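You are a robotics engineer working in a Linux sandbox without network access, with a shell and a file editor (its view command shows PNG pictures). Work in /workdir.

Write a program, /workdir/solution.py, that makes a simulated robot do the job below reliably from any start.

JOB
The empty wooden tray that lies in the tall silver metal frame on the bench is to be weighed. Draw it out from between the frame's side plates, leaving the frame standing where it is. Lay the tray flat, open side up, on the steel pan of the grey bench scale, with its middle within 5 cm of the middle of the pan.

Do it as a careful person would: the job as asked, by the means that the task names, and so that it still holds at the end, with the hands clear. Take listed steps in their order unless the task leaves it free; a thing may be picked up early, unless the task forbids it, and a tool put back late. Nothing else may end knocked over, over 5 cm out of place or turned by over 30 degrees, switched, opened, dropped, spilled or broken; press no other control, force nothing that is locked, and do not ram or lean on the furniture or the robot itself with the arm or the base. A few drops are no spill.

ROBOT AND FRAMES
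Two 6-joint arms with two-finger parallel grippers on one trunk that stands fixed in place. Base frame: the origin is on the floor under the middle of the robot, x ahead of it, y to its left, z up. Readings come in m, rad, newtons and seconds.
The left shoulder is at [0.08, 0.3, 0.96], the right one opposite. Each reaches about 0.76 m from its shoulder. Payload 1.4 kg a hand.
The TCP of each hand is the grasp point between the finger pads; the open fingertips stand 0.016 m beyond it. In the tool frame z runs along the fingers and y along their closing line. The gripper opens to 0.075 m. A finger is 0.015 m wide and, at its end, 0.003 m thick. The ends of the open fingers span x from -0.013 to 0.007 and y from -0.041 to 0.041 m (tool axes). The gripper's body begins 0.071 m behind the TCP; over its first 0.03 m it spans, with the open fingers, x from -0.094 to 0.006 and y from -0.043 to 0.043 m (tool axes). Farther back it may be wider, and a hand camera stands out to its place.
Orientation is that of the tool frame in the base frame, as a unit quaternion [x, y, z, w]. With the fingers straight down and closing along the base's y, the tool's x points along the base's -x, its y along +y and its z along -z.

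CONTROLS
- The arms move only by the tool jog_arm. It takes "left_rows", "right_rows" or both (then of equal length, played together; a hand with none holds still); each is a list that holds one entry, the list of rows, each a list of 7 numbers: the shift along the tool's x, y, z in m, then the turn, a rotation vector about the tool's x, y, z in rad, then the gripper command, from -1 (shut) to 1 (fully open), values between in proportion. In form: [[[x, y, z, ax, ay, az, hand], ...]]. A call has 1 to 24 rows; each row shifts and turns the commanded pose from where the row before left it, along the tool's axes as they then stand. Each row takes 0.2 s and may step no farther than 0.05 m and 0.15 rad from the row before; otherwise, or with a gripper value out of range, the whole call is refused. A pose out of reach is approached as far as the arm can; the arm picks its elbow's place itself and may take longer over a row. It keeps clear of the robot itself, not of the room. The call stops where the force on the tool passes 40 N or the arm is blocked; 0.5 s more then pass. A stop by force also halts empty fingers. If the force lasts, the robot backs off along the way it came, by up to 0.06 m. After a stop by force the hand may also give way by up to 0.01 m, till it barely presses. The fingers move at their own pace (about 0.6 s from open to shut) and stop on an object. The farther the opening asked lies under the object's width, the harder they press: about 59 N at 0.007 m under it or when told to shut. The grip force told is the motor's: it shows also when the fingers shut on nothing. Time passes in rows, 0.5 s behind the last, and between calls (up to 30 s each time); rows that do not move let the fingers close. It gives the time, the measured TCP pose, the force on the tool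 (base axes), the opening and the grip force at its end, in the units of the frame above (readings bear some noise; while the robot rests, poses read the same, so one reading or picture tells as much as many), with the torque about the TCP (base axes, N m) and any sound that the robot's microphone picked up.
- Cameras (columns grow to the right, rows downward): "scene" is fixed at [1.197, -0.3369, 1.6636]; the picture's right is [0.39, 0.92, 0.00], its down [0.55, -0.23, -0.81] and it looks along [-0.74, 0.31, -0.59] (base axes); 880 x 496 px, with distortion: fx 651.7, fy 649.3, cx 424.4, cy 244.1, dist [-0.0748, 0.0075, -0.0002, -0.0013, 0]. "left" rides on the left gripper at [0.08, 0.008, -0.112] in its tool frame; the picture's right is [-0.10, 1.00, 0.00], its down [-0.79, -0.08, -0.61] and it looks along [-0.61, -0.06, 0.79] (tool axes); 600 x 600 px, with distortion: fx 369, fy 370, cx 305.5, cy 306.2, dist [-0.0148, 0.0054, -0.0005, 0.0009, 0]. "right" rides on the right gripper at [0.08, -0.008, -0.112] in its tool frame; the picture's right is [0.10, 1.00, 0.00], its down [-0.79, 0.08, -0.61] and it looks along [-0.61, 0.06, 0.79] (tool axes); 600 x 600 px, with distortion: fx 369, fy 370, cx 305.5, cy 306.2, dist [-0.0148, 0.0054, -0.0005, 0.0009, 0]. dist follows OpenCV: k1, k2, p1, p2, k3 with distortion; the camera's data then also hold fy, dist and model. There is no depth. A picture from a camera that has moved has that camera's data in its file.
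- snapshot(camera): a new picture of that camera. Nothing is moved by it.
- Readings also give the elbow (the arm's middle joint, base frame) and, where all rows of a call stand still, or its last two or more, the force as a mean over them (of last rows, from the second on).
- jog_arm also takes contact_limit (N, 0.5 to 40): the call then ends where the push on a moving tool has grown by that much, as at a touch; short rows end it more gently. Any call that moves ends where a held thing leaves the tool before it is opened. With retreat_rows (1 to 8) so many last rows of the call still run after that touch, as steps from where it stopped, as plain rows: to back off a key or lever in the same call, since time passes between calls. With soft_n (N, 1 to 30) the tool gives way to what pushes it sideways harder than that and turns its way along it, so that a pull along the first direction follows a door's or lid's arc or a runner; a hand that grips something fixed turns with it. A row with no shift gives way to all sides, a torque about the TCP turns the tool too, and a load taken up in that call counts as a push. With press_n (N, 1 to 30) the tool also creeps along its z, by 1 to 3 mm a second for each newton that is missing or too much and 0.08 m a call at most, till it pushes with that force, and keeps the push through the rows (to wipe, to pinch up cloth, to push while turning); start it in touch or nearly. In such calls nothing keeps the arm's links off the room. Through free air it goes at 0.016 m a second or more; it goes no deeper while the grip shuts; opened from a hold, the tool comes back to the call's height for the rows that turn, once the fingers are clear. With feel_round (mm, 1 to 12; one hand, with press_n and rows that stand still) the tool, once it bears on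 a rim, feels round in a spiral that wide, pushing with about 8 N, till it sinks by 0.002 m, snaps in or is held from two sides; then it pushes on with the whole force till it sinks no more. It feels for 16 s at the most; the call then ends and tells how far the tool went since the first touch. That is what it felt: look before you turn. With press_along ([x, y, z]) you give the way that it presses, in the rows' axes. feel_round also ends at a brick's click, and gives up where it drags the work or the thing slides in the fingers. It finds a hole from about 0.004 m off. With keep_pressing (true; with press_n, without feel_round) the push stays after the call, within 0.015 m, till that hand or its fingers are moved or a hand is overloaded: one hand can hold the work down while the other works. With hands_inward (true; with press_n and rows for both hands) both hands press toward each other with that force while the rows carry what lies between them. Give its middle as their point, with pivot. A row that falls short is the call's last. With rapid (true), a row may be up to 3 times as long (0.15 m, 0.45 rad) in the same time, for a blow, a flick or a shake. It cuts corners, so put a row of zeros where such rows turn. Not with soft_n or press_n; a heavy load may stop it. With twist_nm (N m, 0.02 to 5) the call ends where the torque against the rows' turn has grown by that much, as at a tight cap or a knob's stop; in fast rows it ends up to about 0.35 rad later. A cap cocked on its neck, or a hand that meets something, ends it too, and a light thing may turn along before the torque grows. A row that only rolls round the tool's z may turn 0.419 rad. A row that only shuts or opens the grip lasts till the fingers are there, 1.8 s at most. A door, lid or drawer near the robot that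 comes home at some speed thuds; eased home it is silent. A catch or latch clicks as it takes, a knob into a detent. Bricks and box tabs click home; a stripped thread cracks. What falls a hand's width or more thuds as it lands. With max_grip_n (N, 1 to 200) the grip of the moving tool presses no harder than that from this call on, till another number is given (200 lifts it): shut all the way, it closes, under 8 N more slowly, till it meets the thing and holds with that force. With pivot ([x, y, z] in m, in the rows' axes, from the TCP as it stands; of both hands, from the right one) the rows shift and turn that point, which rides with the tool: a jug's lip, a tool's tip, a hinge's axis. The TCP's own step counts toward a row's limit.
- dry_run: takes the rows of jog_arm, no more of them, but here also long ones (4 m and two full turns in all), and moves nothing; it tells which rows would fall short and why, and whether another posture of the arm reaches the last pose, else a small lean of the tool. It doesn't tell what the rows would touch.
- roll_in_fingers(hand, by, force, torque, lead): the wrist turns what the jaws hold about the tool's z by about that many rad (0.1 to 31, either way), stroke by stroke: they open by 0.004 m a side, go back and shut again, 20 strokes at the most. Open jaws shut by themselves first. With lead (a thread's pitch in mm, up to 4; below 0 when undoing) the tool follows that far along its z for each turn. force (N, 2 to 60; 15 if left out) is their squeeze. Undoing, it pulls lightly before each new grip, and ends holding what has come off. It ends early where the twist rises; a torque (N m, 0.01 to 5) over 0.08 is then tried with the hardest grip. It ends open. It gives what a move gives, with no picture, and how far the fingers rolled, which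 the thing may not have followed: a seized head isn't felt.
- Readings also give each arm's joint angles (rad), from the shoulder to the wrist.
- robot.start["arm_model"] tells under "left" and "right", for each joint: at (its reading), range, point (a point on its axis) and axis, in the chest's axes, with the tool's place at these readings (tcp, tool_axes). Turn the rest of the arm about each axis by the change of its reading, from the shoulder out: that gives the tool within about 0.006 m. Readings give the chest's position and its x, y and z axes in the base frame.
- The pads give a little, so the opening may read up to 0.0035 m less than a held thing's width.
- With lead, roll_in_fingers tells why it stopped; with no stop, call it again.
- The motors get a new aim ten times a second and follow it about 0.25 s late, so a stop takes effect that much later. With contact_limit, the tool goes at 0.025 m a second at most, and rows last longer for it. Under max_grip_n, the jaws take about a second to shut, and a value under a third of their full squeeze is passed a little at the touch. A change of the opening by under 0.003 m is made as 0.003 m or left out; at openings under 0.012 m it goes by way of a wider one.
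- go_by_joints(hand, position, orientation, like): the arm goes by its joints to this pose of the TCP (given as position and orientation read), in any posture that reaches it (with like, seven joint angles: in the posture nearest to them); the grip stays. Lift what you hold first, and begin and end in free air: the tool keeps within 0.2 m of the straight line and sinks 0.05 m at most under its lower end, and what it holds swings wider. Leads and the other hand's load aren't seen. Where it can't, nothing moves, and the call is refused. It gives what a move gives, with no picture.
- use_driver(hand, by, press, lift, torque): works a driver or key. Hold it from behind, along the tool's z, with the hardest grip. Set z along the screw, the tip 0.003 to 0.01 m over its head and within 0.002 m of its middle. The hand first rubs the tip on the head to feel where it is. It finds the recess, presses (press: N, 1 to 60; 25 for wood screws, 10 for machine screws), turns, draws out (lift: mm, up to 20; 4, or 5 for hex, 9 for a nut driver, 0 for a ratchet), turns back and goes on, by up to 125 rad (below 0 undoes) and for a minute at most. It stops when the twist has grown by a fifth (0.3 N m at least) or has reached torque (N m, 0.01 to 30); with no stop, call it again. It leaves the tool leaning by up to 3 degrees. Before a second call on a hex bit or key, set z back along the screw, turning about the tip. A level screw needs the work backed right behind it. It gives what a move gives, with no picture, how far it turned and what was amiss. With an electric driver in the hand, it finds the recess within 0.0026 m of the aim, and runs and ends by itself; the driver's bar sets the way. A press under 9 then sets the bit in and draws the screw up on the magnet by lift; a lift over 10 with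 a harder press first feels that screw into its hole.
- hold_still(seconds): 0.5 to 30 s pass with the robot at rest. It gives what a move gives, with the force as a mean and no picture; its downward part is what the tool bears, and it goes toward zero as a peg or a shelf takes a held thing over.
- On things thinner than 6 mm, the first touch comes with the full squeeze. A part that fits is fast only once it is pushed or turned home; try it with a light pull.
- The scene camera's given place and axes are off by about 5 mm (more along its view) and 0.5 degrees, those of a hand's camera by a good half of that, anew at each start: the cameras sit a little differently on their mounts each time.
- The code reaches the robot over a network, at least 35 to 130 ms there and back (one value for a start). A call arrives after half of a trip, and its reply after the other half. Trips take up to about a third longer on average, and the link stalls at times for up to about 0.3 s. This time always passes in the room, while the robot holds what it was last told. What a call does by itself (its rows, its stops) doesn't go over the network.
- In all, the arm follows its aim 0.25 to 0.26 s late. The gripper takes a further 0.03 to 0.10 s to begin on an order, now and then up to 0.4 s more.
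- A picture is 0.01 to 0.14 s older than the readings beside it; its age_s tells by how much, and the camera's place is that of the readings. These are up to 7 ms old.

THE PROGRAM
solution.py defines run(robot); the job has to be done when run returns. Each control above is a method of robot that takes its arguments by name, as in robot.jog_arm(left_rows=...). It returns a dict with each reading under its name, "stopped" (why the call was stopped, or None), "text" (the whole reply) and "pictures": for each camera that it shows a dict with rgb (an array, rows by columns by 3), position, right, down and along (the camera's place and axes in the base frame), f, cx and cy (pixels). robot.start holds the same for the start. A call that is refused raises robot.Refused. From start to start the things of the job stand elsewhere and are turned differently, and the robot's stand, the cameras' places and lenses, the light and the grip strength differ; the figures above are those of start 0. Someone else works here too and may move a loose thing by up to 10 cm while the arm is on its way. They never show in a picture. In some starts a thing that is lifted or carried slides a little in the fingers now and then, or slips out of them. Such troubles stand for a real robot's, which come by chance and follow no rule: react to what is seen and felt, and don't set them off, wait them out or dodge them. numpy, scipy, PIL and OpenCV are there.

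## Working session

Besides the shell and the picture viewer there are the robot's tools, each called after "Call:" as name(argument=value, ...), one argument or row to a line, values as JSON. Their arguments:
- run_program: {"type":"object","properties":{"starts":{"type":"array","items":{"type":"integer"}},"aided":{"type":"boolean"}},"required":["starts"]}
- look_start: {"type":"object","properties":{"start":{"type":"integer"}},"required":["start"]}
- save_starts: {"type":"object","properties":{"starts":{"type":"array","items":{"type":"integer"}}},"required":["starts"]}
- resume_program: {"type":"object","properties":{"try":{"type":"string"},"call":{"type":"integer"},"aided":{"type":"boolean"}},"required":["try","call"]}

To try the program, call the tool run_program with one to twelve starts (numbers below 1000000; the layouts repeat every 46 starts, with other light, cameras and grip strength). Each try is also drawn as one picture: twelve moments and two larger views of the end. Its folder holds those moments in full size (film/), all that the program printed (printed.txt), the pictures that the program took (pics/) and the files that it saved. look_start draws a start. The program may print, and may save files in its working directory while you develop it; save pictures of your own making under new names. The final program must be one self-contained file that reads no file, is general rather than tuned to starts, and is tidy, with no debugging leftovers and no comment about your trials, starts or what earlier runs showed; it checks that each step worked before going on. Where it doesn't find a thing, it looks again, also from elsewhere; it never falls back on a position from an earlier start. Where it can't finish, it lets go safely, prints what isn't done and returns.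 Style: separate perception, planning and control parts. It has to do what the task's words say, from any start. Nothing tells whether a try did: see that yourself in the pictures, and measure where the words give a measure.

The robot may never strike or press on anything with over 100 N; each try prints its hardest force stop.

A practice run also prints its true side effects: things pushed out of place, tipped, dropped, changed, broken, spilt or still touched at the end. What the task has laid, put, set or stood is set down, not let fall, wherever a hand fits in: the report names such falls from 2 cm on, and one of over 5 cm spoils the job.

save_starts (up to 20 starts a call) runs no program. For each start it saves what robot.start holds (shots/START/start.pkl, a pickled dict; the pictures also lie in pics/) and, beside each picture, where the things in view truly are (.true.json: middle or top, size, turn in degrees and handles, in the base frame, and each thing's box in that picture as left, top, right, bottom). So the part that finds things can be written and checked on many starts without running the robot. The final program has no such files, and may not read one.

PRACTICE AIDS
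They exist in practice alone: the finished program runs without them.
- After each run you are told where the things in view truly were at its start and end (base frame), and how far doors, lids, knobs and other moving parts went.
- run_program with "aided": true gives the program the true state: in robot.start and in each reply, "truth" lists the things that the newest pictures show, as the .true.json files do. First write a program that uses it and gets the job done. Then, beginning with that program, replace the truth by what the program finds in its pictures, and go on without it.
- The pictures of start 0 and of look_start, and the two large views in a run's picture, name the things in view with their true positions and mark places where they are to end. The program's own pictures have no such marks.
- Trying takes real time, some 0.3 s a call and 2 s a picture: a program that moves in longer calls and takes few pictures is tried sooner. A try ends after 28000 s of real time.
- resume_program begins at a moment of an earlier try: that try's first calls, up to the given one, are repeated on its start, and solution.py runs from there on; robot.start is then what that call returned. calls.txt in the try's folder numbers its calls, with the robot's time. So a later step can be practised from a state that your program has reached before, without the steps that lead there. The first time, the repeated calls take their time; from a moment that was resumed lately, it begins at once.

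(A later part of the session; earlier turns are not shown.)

```bash
cd /workdir && sed -n 860,1270p solution.py
```

```text
    behind = np.abs(forward) @ TRAY_HALF + forward @ point
    far = [*(point - (0.06 + behind / 2) * forward + (0, 0, 0.08)), heading, min(pitch, 1.05 - 4.2 * behind)]
    near = [*(point - 0.012 * forward + (0, 0, 0.036)), heading, pitch]
    return tray @ tools_at([far, near])


def depth_in_frame(layout):
    """How far the tray reaches into the slot from the robot's side; below 0 if it lies before or beside it."""
    in_frame = inverse(layout.frame) @ layout.tray
    along = apply(in_frame, TRAY_BLOCK.corners)[:, 0]
    beside = abs(in_frame[1, 3]) > FRAME_HALF[1] or along.min() > FRAME_HALF[0]
    return -np.inf if beside else along.max() + FRAME_HALF[0]


def drawn(layout, depth):
    """The tray's pose when pulled toward the robot till it reaches no deeper than this into the frame."""
    return shifted(layout.tray, -layout.frame[:3, 0] * max(0.0, depth_in_frame(layout) - depth))


def pickup_way(layout):
    """The tray's poses where each hand takes it, where it comes free, and where carrying begins."""
    out = drawn(layout, WHOLLY_OUT)
    return [layout.tray, drawn(layout, HALF_OUT), out, shifted(out, (0, 0, FIRST_LIFT))]


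def off_centre(layout):
    """How far the tray's middle lies from the pan's; infinite if it isn't up there."""
    x, y, z = apply(inverse(layout.scale), layout.tray[:3, 3])
    return float(np.hypot(x, y)) if z > 0 else np.inf


def hovering(tray):
    """Where carrying ends, for a tray that is to be set down at this pose."""
    toward_robot = -tray[:2, 3] / np.linalg.norm(tray[:2, 3])
    return shifted(tray, (*0.02 * toward_robot, HOVER))


def subdivided(poses, parts):
    return np.array([blend(a, b, k / parts) for a, b in zip(poses, poses[1:]) for k in range(parts)] + [poses[-1]])


def alike(grips, others):
    return list(grips) == list(others) and all(gap_between(grips[side], others[side])[0] < 0.02 for side in grips)


class Spots:
    """Poses of the tray at the pan, on it or short of it, with their costs: best central, square and little turned."""

    def __init__(self, layout, turrets):
        middle = np.array([-POST_GAP, 0.0])
        ways = apply(inverse(layout.scale), [*turrets, np.mean(turrets, axis=0)])[:, :2]
        aims = [middle] + [middle + short * way / np.linalg.norm(way) for way in ways for short in SHORTFALLS]
        xs, ys, yaws = np.array([(*aim, yaw) for aim in aims for yaw in np.radians(np.arange(-180, 180, 10))]).T
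        self.places = layout.scale @ np.array([flat_pose(x, y, TRAY_HALF[2], yaw) for x, y, yaw in zip(xs, ys, yaws)])
        self.hovers = np.array([hovering(place) for place in self.places])
        self.central = np.hypot(xs, ys) < WELL_CENTRED - 0.005
        self.on_pan = (np.abs(np.c_[xs, ys]) < PAN_HALF - PAN_MARGIN).all(axis=1)
        turned = np.abs((yaws + yaw_of(layout.scale) - yaw_of(layout.tray) + np.pi) % (2 * np.pi) - np.pi)
        beside_frame = gap_to_solids(carried(self.places, TRAY_BALLS), [FRAME_BLOCK], layout.frame)
        self.costs = (price(beside_frame[:, None] - 0.02) + 0.3 * np.abs(np.sin(2 * yaws)) + 0.2 * np.abs(np.sin(yaws))
                      + 0.2 * turned + 20 * np.hypot(xs, ys) + 0.6 * ~self.central)

    def costs_for(self, holds):
        """One hand sets the tray down on the pan; two do so in its middle, or one leaves the rest to the other."""
        if len(holds) == 1:
            return np.where(self.on_pan, self.costs + holds[0].over + holds[0].onto, np.inf)
        alone = self.costs_for([self.finisher(holds)]).min()
        over, onto = sum(hold.over for hold in holds), sum(hold.onto for hold in holds)
        return self.costs + over + np.where(self.central, onto, alone)

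    def finisher(self, holds):
        return min(holds, key=lambda hold: self.costs_for([hold]).min())


def best_route(start, goal, room_at, pitch_scatter=0.0):
    """A short and roomy way between two tool poses: its poses, its cost and its least clearance."""
    ends, random = np.array([stance_of(start), stance_of(goal)]), np.random.default_rng(0)
    weights, scatter = np.array([1, 1, 1, 0.15, 0.12]), np.array([0.09, 0.09, 0.05, 0.5, pitch_scatter])
    knots, steps = np.linspace(0, 1, 5), np.linspace(0, 1, 33)
    between = np.array([np.interp(steps, knots, unit) for unit in np.eye(5)]).T
    bends = np.sin(np.pi * np.outer(knots, [1, 2, 3])) / [1, 2, 3]

    def judged(routes):
        stances = between @ routes
        room = room_at(tools_at(stances)).reshape(len(routes), len(steps), -1)
        lengths = np.linalg.norm(np.diff(stances, axis=1) * weights, axis=2)
        crowded = crowding(room)
        costs = (lengths * (1 + 2 * (crowded[:, 1:] + crowded[:, :-1]))).sum(axis=1)
        return costs + 0.05 * crowded[:, 1:-1].max(axis=1), room[:, 1:-1].min(axis=(1, 2))

    best = (ends[0] + np.outer(knots, ends[1] - ends[0]))[None]
    costs, least = judged(best)
    for size in np.geomspace(1.0, 0.08, 12) if least[0] < COMFORT else ():
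        changes = bends @ random.normal(size=(60, 3, 5)) * scatter * size
        tried = best[random.integers(len(best), size=len(changes))] + changes
        best, costs, least = (np.concatenate(pair) for pair in zip((best, costs, least), (tried, *judged(tried))))
        best, costs, least = (values[np.argsort(costs)[:5]] for values in (best, costs, least))
    return Route(list(tools_at(best[0, 1:-1])) + [goal], float(costs[0]), float(least[0]))


class Planner:
    """Chooses hands, grips and routes by the room that they leave to the things and to the robot."""

    def __init__(self, start):
        self.arms = {side: Arm(start, side) for side in ("left", "right")}

    def arm_room(self, side, tools, layout, grip=None, free=True):
        """One arm's clearances, a row for each tool pose.

        With a grip the tray rides with the tool. Unless `free`, the hand is at the tray and the
        tray is at what bears it, so those gaps don't count.
        """
        play, reach, (shoulder, elbow, _, _), arm = self.arms[side].posture(tools)
        hand = carried(tools, HAND_BALLS)
        tray = hand[:, :0] if grip is None else carried(tools @ inverse(grip), TRAY_BALLS)
        outer = np.concatenate([hand, tray, arm[:, 4:]], axis=1)
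        loose = np.concatenate([hand, arm] + [tray] * free, axis=1)
        gaps = [play, 2 * (reach - 0.005), gap_to_rod(outer, shoulder, elbow, 0.047), gap_to_solids(outer, [MAST]),
                gap_to_solids(outer, [STAND]), gap_to_solids(loose[:, 2:], [BENCH])]
        for name, other in self.arms.items():
            top = 0.0 if name == side else 0.15
            gaps.append(gap_to_rod(outer, other.turret - (0, 0, 0.11), other.turret + (0, 0, top), 0.055))
        if layout.frame is not None:
            gaps.append(gap_to_solids(loose, [FRAME_BLOCK], layout.frame) - FRAME_MARGIN)
        if layout.scale is not None:
            gaps.append(gap_to_solids(loose, SCALE[:2], layout.scale))
            gaps.append(gap_to_solids(np.concatenate([loose, tray], axis=1), SCALE[2:], layout.scale))
        if layout.tray is not None and grip is None and free:
            gaps.append(gap_to_solids(loose, [TRAY_BLOCK], layout.tray))
        return np.stack(gaps, axis=1)

    def apart(self, tools):
        """The gap between the two arms, for each side's tool poses."""
        return gap_to_balls(*(self.arms[side].outline(poses) for side, poses in tools.items()))

    def empty_route(self, side, tools, goal, layout):
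        """The way of an empty hand, from where both tools are, while the other arm holds still."""
        def room_at(poses):
            both = {name: poses if name == side else tool[None] for name, tool in tools.items()}
            return np.column_stack([self.arm_room(side, poses, layout), self.apart(both)])

        return best_route(tools[side], goal, room_at, pitch_scatter=0.25)

    def laden_room(self, grips, trays, layout, free=True):
        tools = {side: trays @ grip for side, grip in grips.items()}
        gaps = [self.arm_room(side, tools[side], layout, grip, free) for side, grip in grips.items()]
        return np.column_stack(gaps + [self.apart(tools)] if len(grips) == 2 else gaps)

    def laden_route(self, grips, idle, start, goal, layout):
        """The way of the held tray; `idle` has the tool's pose of an arm that holds still meanwhile."""
        down = pose(rotation=FINGERS_DOWN)

        def room_at(poses):
            trays = poses @ down
            gaps = [self.laden_room(grips, trays, layout)]
            for side, tool in idle.items():
                moving = [self.arms[name].outline(trays @ grip) for name, grip in grips.items()]
                gaps.append(gap_to_balls(np.concatenate([carried(trays, TRAY_BALLS), *moving], axis=1),
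                                         self.arms[side].outline(tool[None])))
            return np.column_stack(gaps)

        route = best_route(start @ down, goal @ down, room_at)
        return route._replace(poses=[place @ down for place in route.poses])

    def viewpoint(self, side, grip, layout):
        """The farthest pose on a hand's way in to the tray for which its arm has room."""
        poses = subdivided(way_in(layout.tray, grip), 5)
        room = self.arm_room(side, poses, layout, free=False).min(axis=1)
        return poses[np.argmax(np.minimum(room, -0.003))]

    def way_clear(self, side, tool):
        """Where an opened hand is off the tray's wall: above it, and a little drawn in if its arm is far out."""
        arm = self.arms[side]
        above = shifted(tool, turn((0, 0, stance_of(tool)[3])) @ (-0.004, 0, 0.045))
        inward = (arm.turret - tool[:3, 3]) * (1, 1, 0)
        poses = np.array([shifted(above, way * inward / np.linalg.norm(inward)) for way in np.linspace(0, 0.02, 5)])
        return poses[np.argmax(np.minimum(arm.reach(poses), REACH_RESERVE))]

    def pickup_cost(self, side, grip, way, layout):
        """The cost of taking the tray at the first pose of a way and going with it to the last."""
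        if (way[0] @ grip)[2, 2] > -0.3:
            return np.inf
        room = np.r_[self.arm_room(side, way_in(way[0], grip), layout, free=False),
                     self.arm_room(side, way @ grip, layout, grip, free=False)]
        return price(room.min(axis=0))

    def spots(self, layout):
        return Spots(layout, [arm.turret for arm in self.arms.values()])

    def hold(self, side, grip, spots, layout, leeway=0.0):
        over, onto = (np.where(self.arms[side].reach(tools) + leeway > REACH_RESERVE,
                               price(self.arm_room(side, tools, layout, grip, free=False) + leeway), np.inf)
                      for tools in (spots.hovers @ grip, spots.places @ grip))
        return Hold(side, grip, over, np.maximum(onto - np.minimum(over, 100), 0))

    def holds(self, way, spots, layout):
        """Each hold with which a hand can go this way with the tray, and the cost of that."""
        costs = [(self.pickup_cost(side, grip, way, layout), side, grip)
                 for side, grip in itertools.product(self.arms, grip_choices())]
        return [(cost, self.hold(side, grip, spots, layout)) for cost, side, grip in costs if np.isfinite(cost)]

    def best_spot(self, holds, spots):
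        """The cost and the number of the best spot for these holds."""
        costs = spots.costs_for(holds)
        likely = np.argsort(costs)[:40]
        costs = costs[likely]
        if len(holds) == 2 and np.isfinite(costs[0]):
            costs += price(self.apart({hold.side: spots.hovers[likely] @ hold.grip for hold in holds})[:, None])
        return costs.min(), likely[costs.argmin()]

    def landing(self, grips, layout):
        """Where to bring the held tray, with the sides that let go before it is set down; None if there's no place."""
        spots = self.spots(layout)
        for leeway in (0.0, 0.01):
            holds = [self.hold(side, grip, spots, layout, leeway) for side, grip in grips.items()]
            cost, best = self.best_spot(holds, spots)
            if np.isfinite(cost):
                helpers = [hold.side for hold in holds if hold is not spots.finisher(holds)]
                return spots.places[best], [] if spots.central[best] else helpers
        return None

    def refuges(self, grips, layout):
        """Places on the bench beside the frame where the held tray could be left, the roomiest first."""
        places = layout.frame @ np.array([flat_pose(x, y, TRAY_HALF[2], yaw) for x, y, yaw in itertools.product(
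            (-0.1, -0.07), np.arange(-0.4, 0.41, 0.04), np.radians(np.arange(-180, 180, 15)))])
        balls = carried(places, TRAY_BALLS)
        beside = [gap_to_solids(balls, solids, where) - 0.015
                  for solids, where in (([FRAME_BLOCK], layout.frame), (SCALE, layout.scale))]
        costs = price(np.column_stack([self.laden_room(grips, places, layout, free=False), *beside]))
        return places[np.argsort(costs)[:np.isfinite(costs).sum()]]

    def one_handed(self, way, spots, layout):
        return [(cost, [hold]) for cost, hold in self.holds(subdivided(way, 3), spots, layout)]

    def two_handed(self, way, spots, layout):
        """Pairs of holds of which the first draws the tray half out and the second then joins in."""
        shared, pairs = subdivided(way[1:], 3), []
        for (cost, first), (more, second) in itertools.product(self.holds(subdivided(way, 3), spots, layout),
                                                               self.holds(shared, spots, layout)):
            if first.side != second.side:
                gaps = self.apart({first.side: np.r_[shared[[0, 0]], shared] @ first.grip,
                                   second.side: np.r_[way_in(shared[0], second.grip), shared @ second.grip]})
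                pairs.append((cost + more + price(gaps.min(keepdims=True)), [first, second]))
        return [(cost, holds) for cost, holds in pairs if np.isfinite(cost)]

    def choose(self, layout, shunned=()):
        """The best grips by side, in the order of taking the tray, or None; those like the shunned ones come last.

        On its way from the bench the tray may pass over the floor, so both hands carry it if they can.
        """
        way, spots = pickup_way(layout), self.spots(layout)
        kinds = [self.two_handed, self.one_handed]
        for kind in kinds if np.isinf(off_centre(layout)) else kinds[::-1]:
            options = []
            for cost, holds in kind(way, spots, layout):
                grips = {hold.side: hold.grip for hold in holds}
                spot_cost, best = self.best_spot(holds, spots)
                lever = np.linalg.norm(np.mean([hold.grip[:2, 3] for hold in holds], axis=0))
                options.append((cost + spot_cost + 5 * lever + sum(alike(grips, old) for old in shunned), grips, best))
            tried, routed = [], []
            for cost, grips, best in sorted(options, key=lambda option: option[0]):
                if np.isinf(cost) or len(routed) == 3 or len(tried) == 8:
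                    break
                if not any(alike(grips, old) for old in tried):
                    tried.append(grips)
                    idle = {side: arm.rest for side, arm in self.arms.items() if side not in grips}
                    route = self.laden_route(grips, idle, way[-1], spots.hovers[best], layout)
                    if route.least > -0.003:
                        routed.append((cost + route.cost, grips))
            if routed:
                return min(routed, key=lambda option: option[0])[1]
        return None


# ======================================================================================
# Control
# ======================================================================================

BRISK, CAREFUL, SLOW = 0.03, 0.02, 0.01        # m for each row
SHUT, HALF_OPEN = -1.0, -0.1
MOST_ROWS = 24
MOST_RIGHTING = 0.07                           # rad by which a held tray's tilt is corrected in one move
STAR = 0.03 * np.r_[np.eye(3), -np.eye(3)]     # points round a tool; the wider, the more its turn is trusted


class Setback(Exception):
    """A step did not do what it was meant to do."""


class Drop(Setback):
    """The tray has left all fingers, at about this place."""

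    def __init__(self, place):
        super().__init__("the tray slipped out of the fingers")
        self.place = place


class Drive:
    """Plays rows on one arm, or on both together, and keeps the newest readings."""

    def __init__(self, robot):
        self.robot, self.reading = robot, robot.start

    def play(self, rows):
        for first in range(0, max(map(len, rows.values())), MOST_ROWS):
            try:
                self.reading = self.robot.jog_arm(**{f"{side}_rows": [own[first:first + MOST_ROWS]]
                                                     for side, own in rows.items()})
            except self.robot.Refused as refusal:
                raise Setback(f"a move was refused ({refusal})") from refusal
            if self.reading["stopped"]:
                raise Setback(f"a move {self.reading['stopped']}")


class Mover:
    """Something with a `pose` in the room that its `hands` move as one body."""

    def play(self, rows):
        self.drive.play(rows)

    def step_to(self, goal, pace):
        """One straight move by what lies between the present pose and the goal."""
        here = self.pose
        mounts = {hand: inverse(here) @ hand.pose for hand in self.hands}
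        distance, angle = np.max([gap_between(here @ mount, goal @ mount) for mount in mounts.values()], axis=0)
        count = int(max(distance / pace, angle / (4 * pace))) + 1
        way = subdivided([here, goal], count)
        self.play({hand.side: hand.rows_through(way @ mount) for hand, mount in mounts.items()})

    def move_to(self, goal, pace):
        """A straight move, and a second one for what the soft joints left undone."""
        self.step_to(goal, pace)
        distance, angle = gap_between(self.pose, goal)
        if distance > 0.003 or angle > 0.02:
            self.step_to(goal, pace)

    def set_fingers(self, value):
        for hand in self.hands:
            hand.fingers = value
        self.drive.play({hand.side: hand.rows_through([hand.pose] * 5) for hand in self.hands})


class Hand(Mover):
    """One tool, allowing for what its readings are off by."""

    def __init__(self, drive, side, bias):
        self.drive, self.side, self.bias, self.hands = drive, side, bias, [self]
        self.fingers = HALF_OPEN

    @property
    def read_pose(self):
        position, orientation = (self.drive.reading[f"{self.side}_{name}"] for name in ("position", "orientation"))
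        return pose(position, Rotation.from_quat(orientation).as_matrix())

    @property
    def pose(self):
        """The best estimate of where the tool truly is."""
        return self.bias.true_pose(self.read_pose)

    @property
    def opening(self):
        return self.drive.reading[f"{self.side}_opening"]

    def rows_through(self, tools):
        reads = self.bias.read_poses(tools)
        changes = [inverse(one) @ other for one, other in zip(reads, reads[1:])]
        return [[*map(float, np.r_[change[:3, 3], turn_vector(change[:3, :3])]), self.fingers] for change in changes]

    def pinch(self):
        """Shut the fingers; tells whether they hold something as thick as the tray's wall."""
        self.set_fingers(SHUT)
        return 0.001 < self.opening < TRAY_WALL + 0.002


class Load(Mover):
    """The tray while one hand or both hold it.

    It is moved as a level slab that lies as low as its lowest corner. `hang` is the tray's pose in
    that slab, `grips` are the tools' poses on the slab by side, and `lost` has the grip on the tray
    of a hand that slipped off while the other held on.
    """

    def __init__(self, drive, all_hands):
        self.drive, self.all_hands = drive, all_hands
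        self.grips, self.lost, self.hang = {}, {}, np.eye(4)

    @property
    def hands(self):
        return [self.all_hands[side] for side in self.grips]

    @property
    def pose(self):
        """The slab's pose that suits all hands best."""
        own = np.concatenate([apply(grip, STAR) for grip in self.grips.values()])
        now = np.concatenate([apply(hand.pose, STAR) for hand in self.hands])
        rotation = Rotation.align_vectors(now - now.mean(axis=0), own - own.mean(axis=0))[0].as_matrix()
        return pose(now.mean(axis=0) - rotation @ own.mean(axis=0), rotation)

    @property
    def tray(self):
        return self.pose @ self.hang

    @property
    def held_at(self):
        """The point of the slab that lies midway between the hands."""
        return np.mean([grip[:3, 3] for grip in self.grips.values()], axis=0)

    @property
    def height(self):
        return apply(self.pose, self.held_at)[2]
```

```bash
cd /workdir && sed -n 1270,1646p solution.py
```

```text
    def add(self, hand, tray):
        """This hand has closed on the tray, which is at this pose."""
        self.hang, self.lost = self.hang if self.grips else np.eye(4), {}
        self.grips[hand.side] = self.hang @ inverse(tray) @ hand.pose

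    def is_seen_at(self, tray):
        """The tray has shifted in the fingers; the slab follows it but keeps its attitude to the hands."""
        shift = inverse(self.pose) @ tray
        back = inverse(levelled(shift, apply(shift, TRAY_BLOCK.corners)[:, 2].min() + TRAY_HALF[2]))
        self.grips, self.hang = {side: back @ grip for side, grip in self.grips.items()}, back @ shift

    def check(self):
        """Raise a setback if fingers have closed on nothing."""
        empty = [hand.side for hand in self.hands if hand.opening < 0.001]
        if len(empty) == len(self.grips):
            place, self.grips, self.lost = self.tray, {}, {}
            raise Drop(place)
        for side in empty:
            self.lost = {side: inverse(self.hang) @ self.grips.pop(side)}
            raise Setback(f"the {side} hand slipped off the tray")

    def play(self, rows):
        try:
            self.drive.play(rows)
        finally:
            self.check()

    def step_to(self, goal, pace):
        """Laden arms may swing, so a tilt in their readings is put right only bit by bit, about the hands."""
        tilt = np.cross(self.pose[:3, :3].T @ goal[:3, 2], (0, 0, 1))
        remaining = turn(tilt * (1 - MOST_RIGHTING / max(MOST_RIGHTING, np.linalg.norm(tilt))))
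        super().step_to(goal @ pose(self.held_at - remaining @ self.held_at, remaining), pace)

    def lower_until_borne(self, depth):
        """Go down in short steps till the hands no longer follow, then ease off to where the tray came to lie."""
        step, command, poses, heights = 0.007, self.pose, [self.pose], [self.height]
        while heights[0] - heights[-1] < depth:
            goal = shifted(poses[-1], (0, 0, -step))
            self.step_to(goal, step / 2)
            command = command @ inverse(poses[-1]) @ goal
            poses.append(self.pose)
            heights.append(self.height)
            if len(heights) > 3 and heights[-4] - heights[-1] < step:
                self.step_to(poses[-1] @ inverse(command) @ shifted(poses[-3], (0, 0, -step / 2)), step)
                return
        raise Setback("nothing took the tray's weight")

    def release(self):
        self.set_fingers(HALF_OPEN)
        self.grips, self.lost = {}, {}


# ======================================================================================
# The job
# ======================================================================================

ATTEMPTS = 10
TOLERANCE = 0.05               # of the tray's middle from the pan's, as the job has it
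OFF_COURSE = 0.025             # an arm that ends a move this far from its aim was held up
LOWEST_TRAVEL = 0.98
GUIDED = 0.02                  # a tray that reaches this deep into the slot can be pushed back in

# How far the tray may be off its supposed pose: shifts in m, then turns in rad.
FAR_SPREAD = (0.012, 0.012, 0.012, 0.05, 0.05, 0.05)
NEAR_SPREAD = (0.004, 0.004, 0.0015, 0.02, 0.02, 0.02)     # camera's axes; from close by, depth hardly shows
HELD_SPREAD = (0.007, 0.007, 0.007, 0.04, 0.15, 0.04)      # tool's axes; a pinch gives about its closing line


class Job:
    """Look, take the tray, draw it out, carry it, lay it down, and look again till it lies right."""

    def __init__(self, robot):
        self.robot, drive = robot, Drive(robot)
        self.watch, self.planner = Watch(), Planner(robot.start)
        self.hands = {side: Hand(drive, side, arm.bias) for side, arm in self.planner.arms.items()}
        self.load = Load(drive, self.hands)
        self.failed_grips, self.laid = [], False

    # ---- looking ----

    @property
    def layout(self):
        return self.watch.layout._replace(tray=self.load.tray) if self.load.grips else self.watch.layout

    def picture(self, hand=None):
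        """A new picture from a hand's camera, or else from the scene camera."""
        if hand is None:
            return Picture(self.robot.snapshot(camera="scene")["pictures"]["scene"])
        data = self.robot.snapshot(camera=hand.side)["pictures"][hand.side]
        return Picture(data, hand.pose @ inverse(hand.read_pose))

    def own_parts(self):
        """The robot's hands and arms, as things that hide others."""
        hands = [(gripper_solids(hand.opening), hand.pose, 0.008) for hand in self.hands.values()]
        arms = [(self.planner.arms[side].solids(hand.pose), np.eye(4), 0.0) for side, hand in self.hands.items()]
        return hands + arms

    def in_view(self):
        return self.own_parts() + ([([TRAY_BLOCK], self.load.tray, 0.008)] if self.load.grips else [])

    def survey(self):
        """Find all three things; what the scene camera doesn't show is looked for from each hand."""
        missing = self.watch.survey(self.picture(), self.in_view())
        for side, hand in self.hands.items():
            if missing:
                self.travel(hand, self.planner.arms[side].lookout)
                picture = self.watch.righted(self.picture(hand), self.in_view(), missing)
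                missing = self.watch.survey(picture, self.in_view(), missing)
                self.rest(hand)
        if missing:
            raise Setback(f"no camera shows the {' or the '.join(missing)}")

    def align(self, hand, spread):
        """Correct the hand's place by its camera's view of the tray; tells whether that showed."""
        frame, _, tray = self.layout
        attached = [(FRAME, frame, 0.002)] + [(gripper_solids(0.0), other.pose, 0.002) for other in self.load.hands]
        picture = self.picture(hand)
        seen = sight_tray(picture, tray, spread, pose(hand.pose[:3, 3], picture.pose[:3, :3]),
                          [(gripper_solids(hand.opening), hand.pose, 0.002)], attached)
        if seen is not None:
            hand.bias.learn(hand.read_pose, tray @ inverse(seen) @ hand.pose)
        return seen is not None

    def has_slid(self, picture):
        """Whether the held tray shows off its supposed pose, which is then put right."""
        tray = self.load.tray
        seen = sight_tray(picture, tray, HELD_SPREAD, self.load.hands[0].pose,
                          self.own_parts() + self.watch.in_front_of("tray"))
        slid = seen is not None and np.linalg.norm(apply(seen - tray, TRAY_BLOCK.corners), axis=1).max() > MOVED
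        if slid:
            self.load.is_seen_at(seen)
        return slid

    # ---- moving an empty hand ----

    @property
    def idle_hands(self):
        return [hand for side, hand in self.hands.items() if side not in self.load.grips]

    def travel(self, hand, goal):
        """Follow a planned route; where the arm is held up, plan anew from there."""
        distance, angle = gap_between(hand.pose, goal)
        if distance < OFF_COURSE and angle < 0.1:
            return
        for _ in range(3):
            tools = {side: other.pose for side, other in self.hands.items()}
            route = self.planner.empty_route(hand.side, tools, goal, self.layout)
            for waypoint in route.poses:
                hand.step_to(waypoint, BRISK)
                if gap_between(hand.pose, waypoint)[0] > OFF_COURSE:
                    break
            else:
                return
        raise Setback(f"the {hand.side} arm is held up on its way")

    def rest(self, hand):
        hand.bias.forget()
        if hand.pose[2, 3] < LOWEST_TRAVEL - 0.04:
            hand.step_to(shifted(hand.pose, (-0.01, 0, LOWEST_TRAVEL - hand.pose[2, 3])), BRISK)
        self.travel(hand, self.planner.arms[hand.side].rest)

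    def leave(self, hand):
        """Open one hand and, if it is at the tray, lift it off the wall."""
        self.load.grips.pop(hand.side, None)
        if hand.fingers == SHUT:
            hand.set_fingers(HALF_OPEN)
        tray = self.layout.tray
        if tray is not None and TRAY_BLOCK.distance(apply(inverse(tray), hand.pose[:3, 3])) < 0.018:
            hand.move_to(self.planner.way_clear(hand.side, hand.pose), SLOW)

    def withdraw(self):
        """Take the hands that hold nothing off the tray and back to their rest."""
        for hand in self.idle_hands:
            self.leave(hand)
        for hand in self.idle_hands:
            self.rest(hand)

    # ---- taking hold ----

    def take(self, hand, grip):
        """Bring the fingers over the wall by sight and pinch it."""
        tray = self.layout.tray
        grasp, near = tray @ grip, way_in(tray, grip)[1]
        self.travel(hand, self.planner.viewpoint(hand.side, grip, self.layout))
        if not self.load.grips:
            picture = self.picture()
            for name in Layout._fields:
                if self.watch.has_moved(name, picture, self.in_view()):
                    raise Setback(f"the {name} has been moved")
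        if not self.align(hand, FAR_SPREAD):
            raise Setback("the hand's camera does not show the tray where it was expected")
        hand.move_to(near, CAREFUL)
        if gap_between(hand.pose, near)[0] > OFF_COURSE:
            raise Setback(f"the {hand.side} hand does not get over the tray's wall")
        if not self.align(hand, NEAR_SPREAD):
            raise Setback("the tray is no longer in front of the fingers")
        for _ in range(3):
            hand.move_to(grasp, SLOW)
            self.align(hand, NEAR_SPREAD)
            distance, angle = gap_between(hand.pose, grasp)
            if distance < 0.0045 and angle < 0.03:
                break
        if distance > 0.012:
            raise Setback(f"the {hand.side} hand does not get down on the tray's wall")
        if not hand.pinch():
            raise Setback("the fingers did not close on the tray's wall alone")
        self.load.add(hand, tray)

    def pick_up(self):
        """Take the tray with one hand and, if both are to carry it, draw it far enough for the other."""
        grips = self.planner.choose(self.layout, self.failed_grips)
        if grips is None:
            raise Setback("neither hand can take the tray and bring it to the pan")
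        self.failed_grips.append(grips)
        for side, grip in grips.items():
            if self.load.grips:
                self.draw(HALF_OUT)
                self.watch.places["tray"] = drawn(self.watch.layout, HALF_OUT)
            self.take(self.hands[side], grip)

    def regrip(self):
        """Take hold again with the hand that slipped off; if the other can finish alone, one try is enough."""
        (side, grip), = self.load.lost.items()
        if self.planner.landing(self.load.grips, self.layout) is not None:
            self.load.lost = {}
        hand = self.hands[side]
        self.leave(hand)
        self.has_slid(self.picture())
        self.travel(hand, self.planner.viewpoint(side, grip, self.layout))
        self.has_slid(self.picture(hand))
        self.take(hand, grip)

    # ---- moving the tray ----

    def slide_to(self, goal):
        self.load.move_to(shifted(goal, (0, 0, 0.003)), SLOW)
        if gap_between(self.load.pose, goal)[0] > 0.013:
            raise Setback("the tray sticks in the slot")

    def draw(self, depth):
        """Pull the tray along the slot till it reaches no deeper than this, making sure that the frame stays."""
        start, goal = self.load.pose, drawn(self.watch.layout, depth)
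        length = depth_in_frame(self.layout) - depth
        if length > 0.005:
            for pulled in np.linspace(min(0.03, length), length, int(length / 0.06) + 2):
                self.load.step_to(blend(start, shifted(goal, (0, 0, 0.003)), pulled / length), SLOW)
                if self.watch.has_moved("frame", self.picture(), self.in_view()):
                    raise Setback("the frame came along with the tray")
            self.slide_to(goal)

    def lift(self):
        """Raise the tray off what it lay on, unless it is up already."""
        height = self.watch.layout.tray[2, 3] + FIRST_LIFT
        if self.load.pose[2, 3] < height - 0.01:
            self.load.move_to(levelled(self.load.pose, height), SLOW)

    def carry_to(self, place):
        """Bring the tray over a place, looking on the way; tells whether it got there with no need to plan anew."""
        looked_at, idle = self.load.pose, {hand.side: hand.pose for hand in self.idle_hands}
        route, lag = self.planner.laden_route(self.load.grips, idle, looked_at, hovering(place), self.layout), 0.0
        for waypoint in route.poses:
            last = waypoint is route.poses[-1]
            self.load.step_to(waypoint, SLOW if last else CAREFUL)
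            reached = self.load.pose
            lag += apply(waypoint - reached, self.load.held_at)
            if np.linalg.norm(lag) > 2 * OFF_COURSE:
                self.load.step_to(shifted(reached, np.maximum(-lag, (-np.inf, -np.inf, 0))), SLOW)
                raise Setback("the tray is held up on its way")
            if last or gap_between(reached, looked_at)[0] > 0.06:
                picture, looked_at = self.picture(), reached
                if self.has_slid(picture) and not last:
                    self.load.step_to(levelled(self.load.pose, max(self.load.pose[2, 3], reached[2, 3])), SLOW)
                    return False
                if self.watch.has_moved("scale", picture, self.in_view()):
                    return False
        return True

    def set_down(self, place):
        """From just over a place, lower the tray till it is borne, and only then let go."""
        self.load.lower_until_borne(self.load.height - place[2, 3] + 0.03)
        if max(hand.pose[2, 3] for hand in self.load.hands) > place[2, 3] + TRAY_HALF[2] + 0.035:
            raise Setback("the tray does not come to lie flat")
        self.watch.places["tray"] = self.load.tray
        self.load.release()
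        self.withdraw()

    def lay(self, place):
        """From hovering over a place to lying on it."""
        self.load.step_to(shifted(place, (0, 0, np.clip(self.load.pose[2, 3] - place[2, 3], 0.005, 0.018))), SLOW)
        self.set_down(place)

    def deliver(self):
        """From wherever it is held, bring the tray onto the pan, wherever that is by then."""
        self.draw(WHOLLY_OUT)
        self.lift()
        for _ in range(8):
            landing = self.planner.landing(self.load.grips, self.layout)
            if landing is None:
                raise Setback("the pan is out of reach")
            place, leaving = landing
            if not self.carry_to(place):
                continue
            if not leaving:
                self.lay(place)
                self.failed_grips, self.laid = [], True
                return
            self.leave(self.hands[leaving[0]])
        raise Setback("the tray does not get over the pan")

    def put_back(self):
        """If the held tray is still in the slot, push it back to where it lay last and let go."""
        if self.load.grips and depth_in_frame(self.layout) > GUIDED:
            self.slide_to(self.watch.layout.tray)
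            self.set_down(self.watch.layout.tray)

    def set_aside(self):
        """Leave the held tray on a bare part of the bench."""
        self.draw(WHOLLY_OUT)
        self.lift()
        picture = self.picture()
        bare = [place for place in self.planner.refuges(self.load.grips, self.layout)
                if wood_cover(picture, place, self.in_view(), border=0.02) < 0.02]
        if not bare or not any(self.carry_to(bare[0]) for _ in range(3)):
            raise Setback("there is no safe place to leave the tray, so it is still held")
        self.lay(bare[0])

    # ---- the whole ----

    def attempt(self):
        """Carry on from whatever state the last attempt left; tells whether nothing remains to be done."""
        if self.load.lost:
            self.regrip()
        else:
            self.withdraw()
            self.put_back()
        if not self.load.grips:
            self.survey()
            if self.laid and off_centre(self.layout) < WELL_CENTRED:
                return not self.watch.has_moved("tray", self.picture(), self.in_view())
            self.pick_up()
        self.deliver()
        return False

    def wind_up(self):
        """Let go safely and take a last look; gives what is amiss, or None."""
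        try:
            self.withdraw()
            self.put_back()
            if self.load.grips:
                self.set_aside()
            self.survey()
        except Setback as setback:
            return f"the tray is not known to lie on the pan ({setback})"
        return None if off_centre(self.layout) < TOLERANCE else "the tray does not lie on the middle of the pan"

    def do(self):
        """Gives None when the tray lies on the pan, else what is amiss."""
        self.watch.survey(Picture(self.robot.start["pictures"]["scene"]), self.in_view())
        setbacks = collections.Counter()
        for _ in range(ATTEMPTS):
            try:
                if self.attempt():
                    return None
            except Setback as setback:
                print(f"Setback: {setback}.")
                if isinstance(setback, Drop):
                    self.watch.places["tray"], self.laid = setback.place, False
                setbacks[str(setback)] += 1
                if setbacks[str(setback)] > 3:
                    break
        return self.wind_up()


def run(robot):
    amiss = Job(robot).do()
    print("Done: the tray lies on the pan." if amiss is None else f"Not done: {amiss}.")
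```

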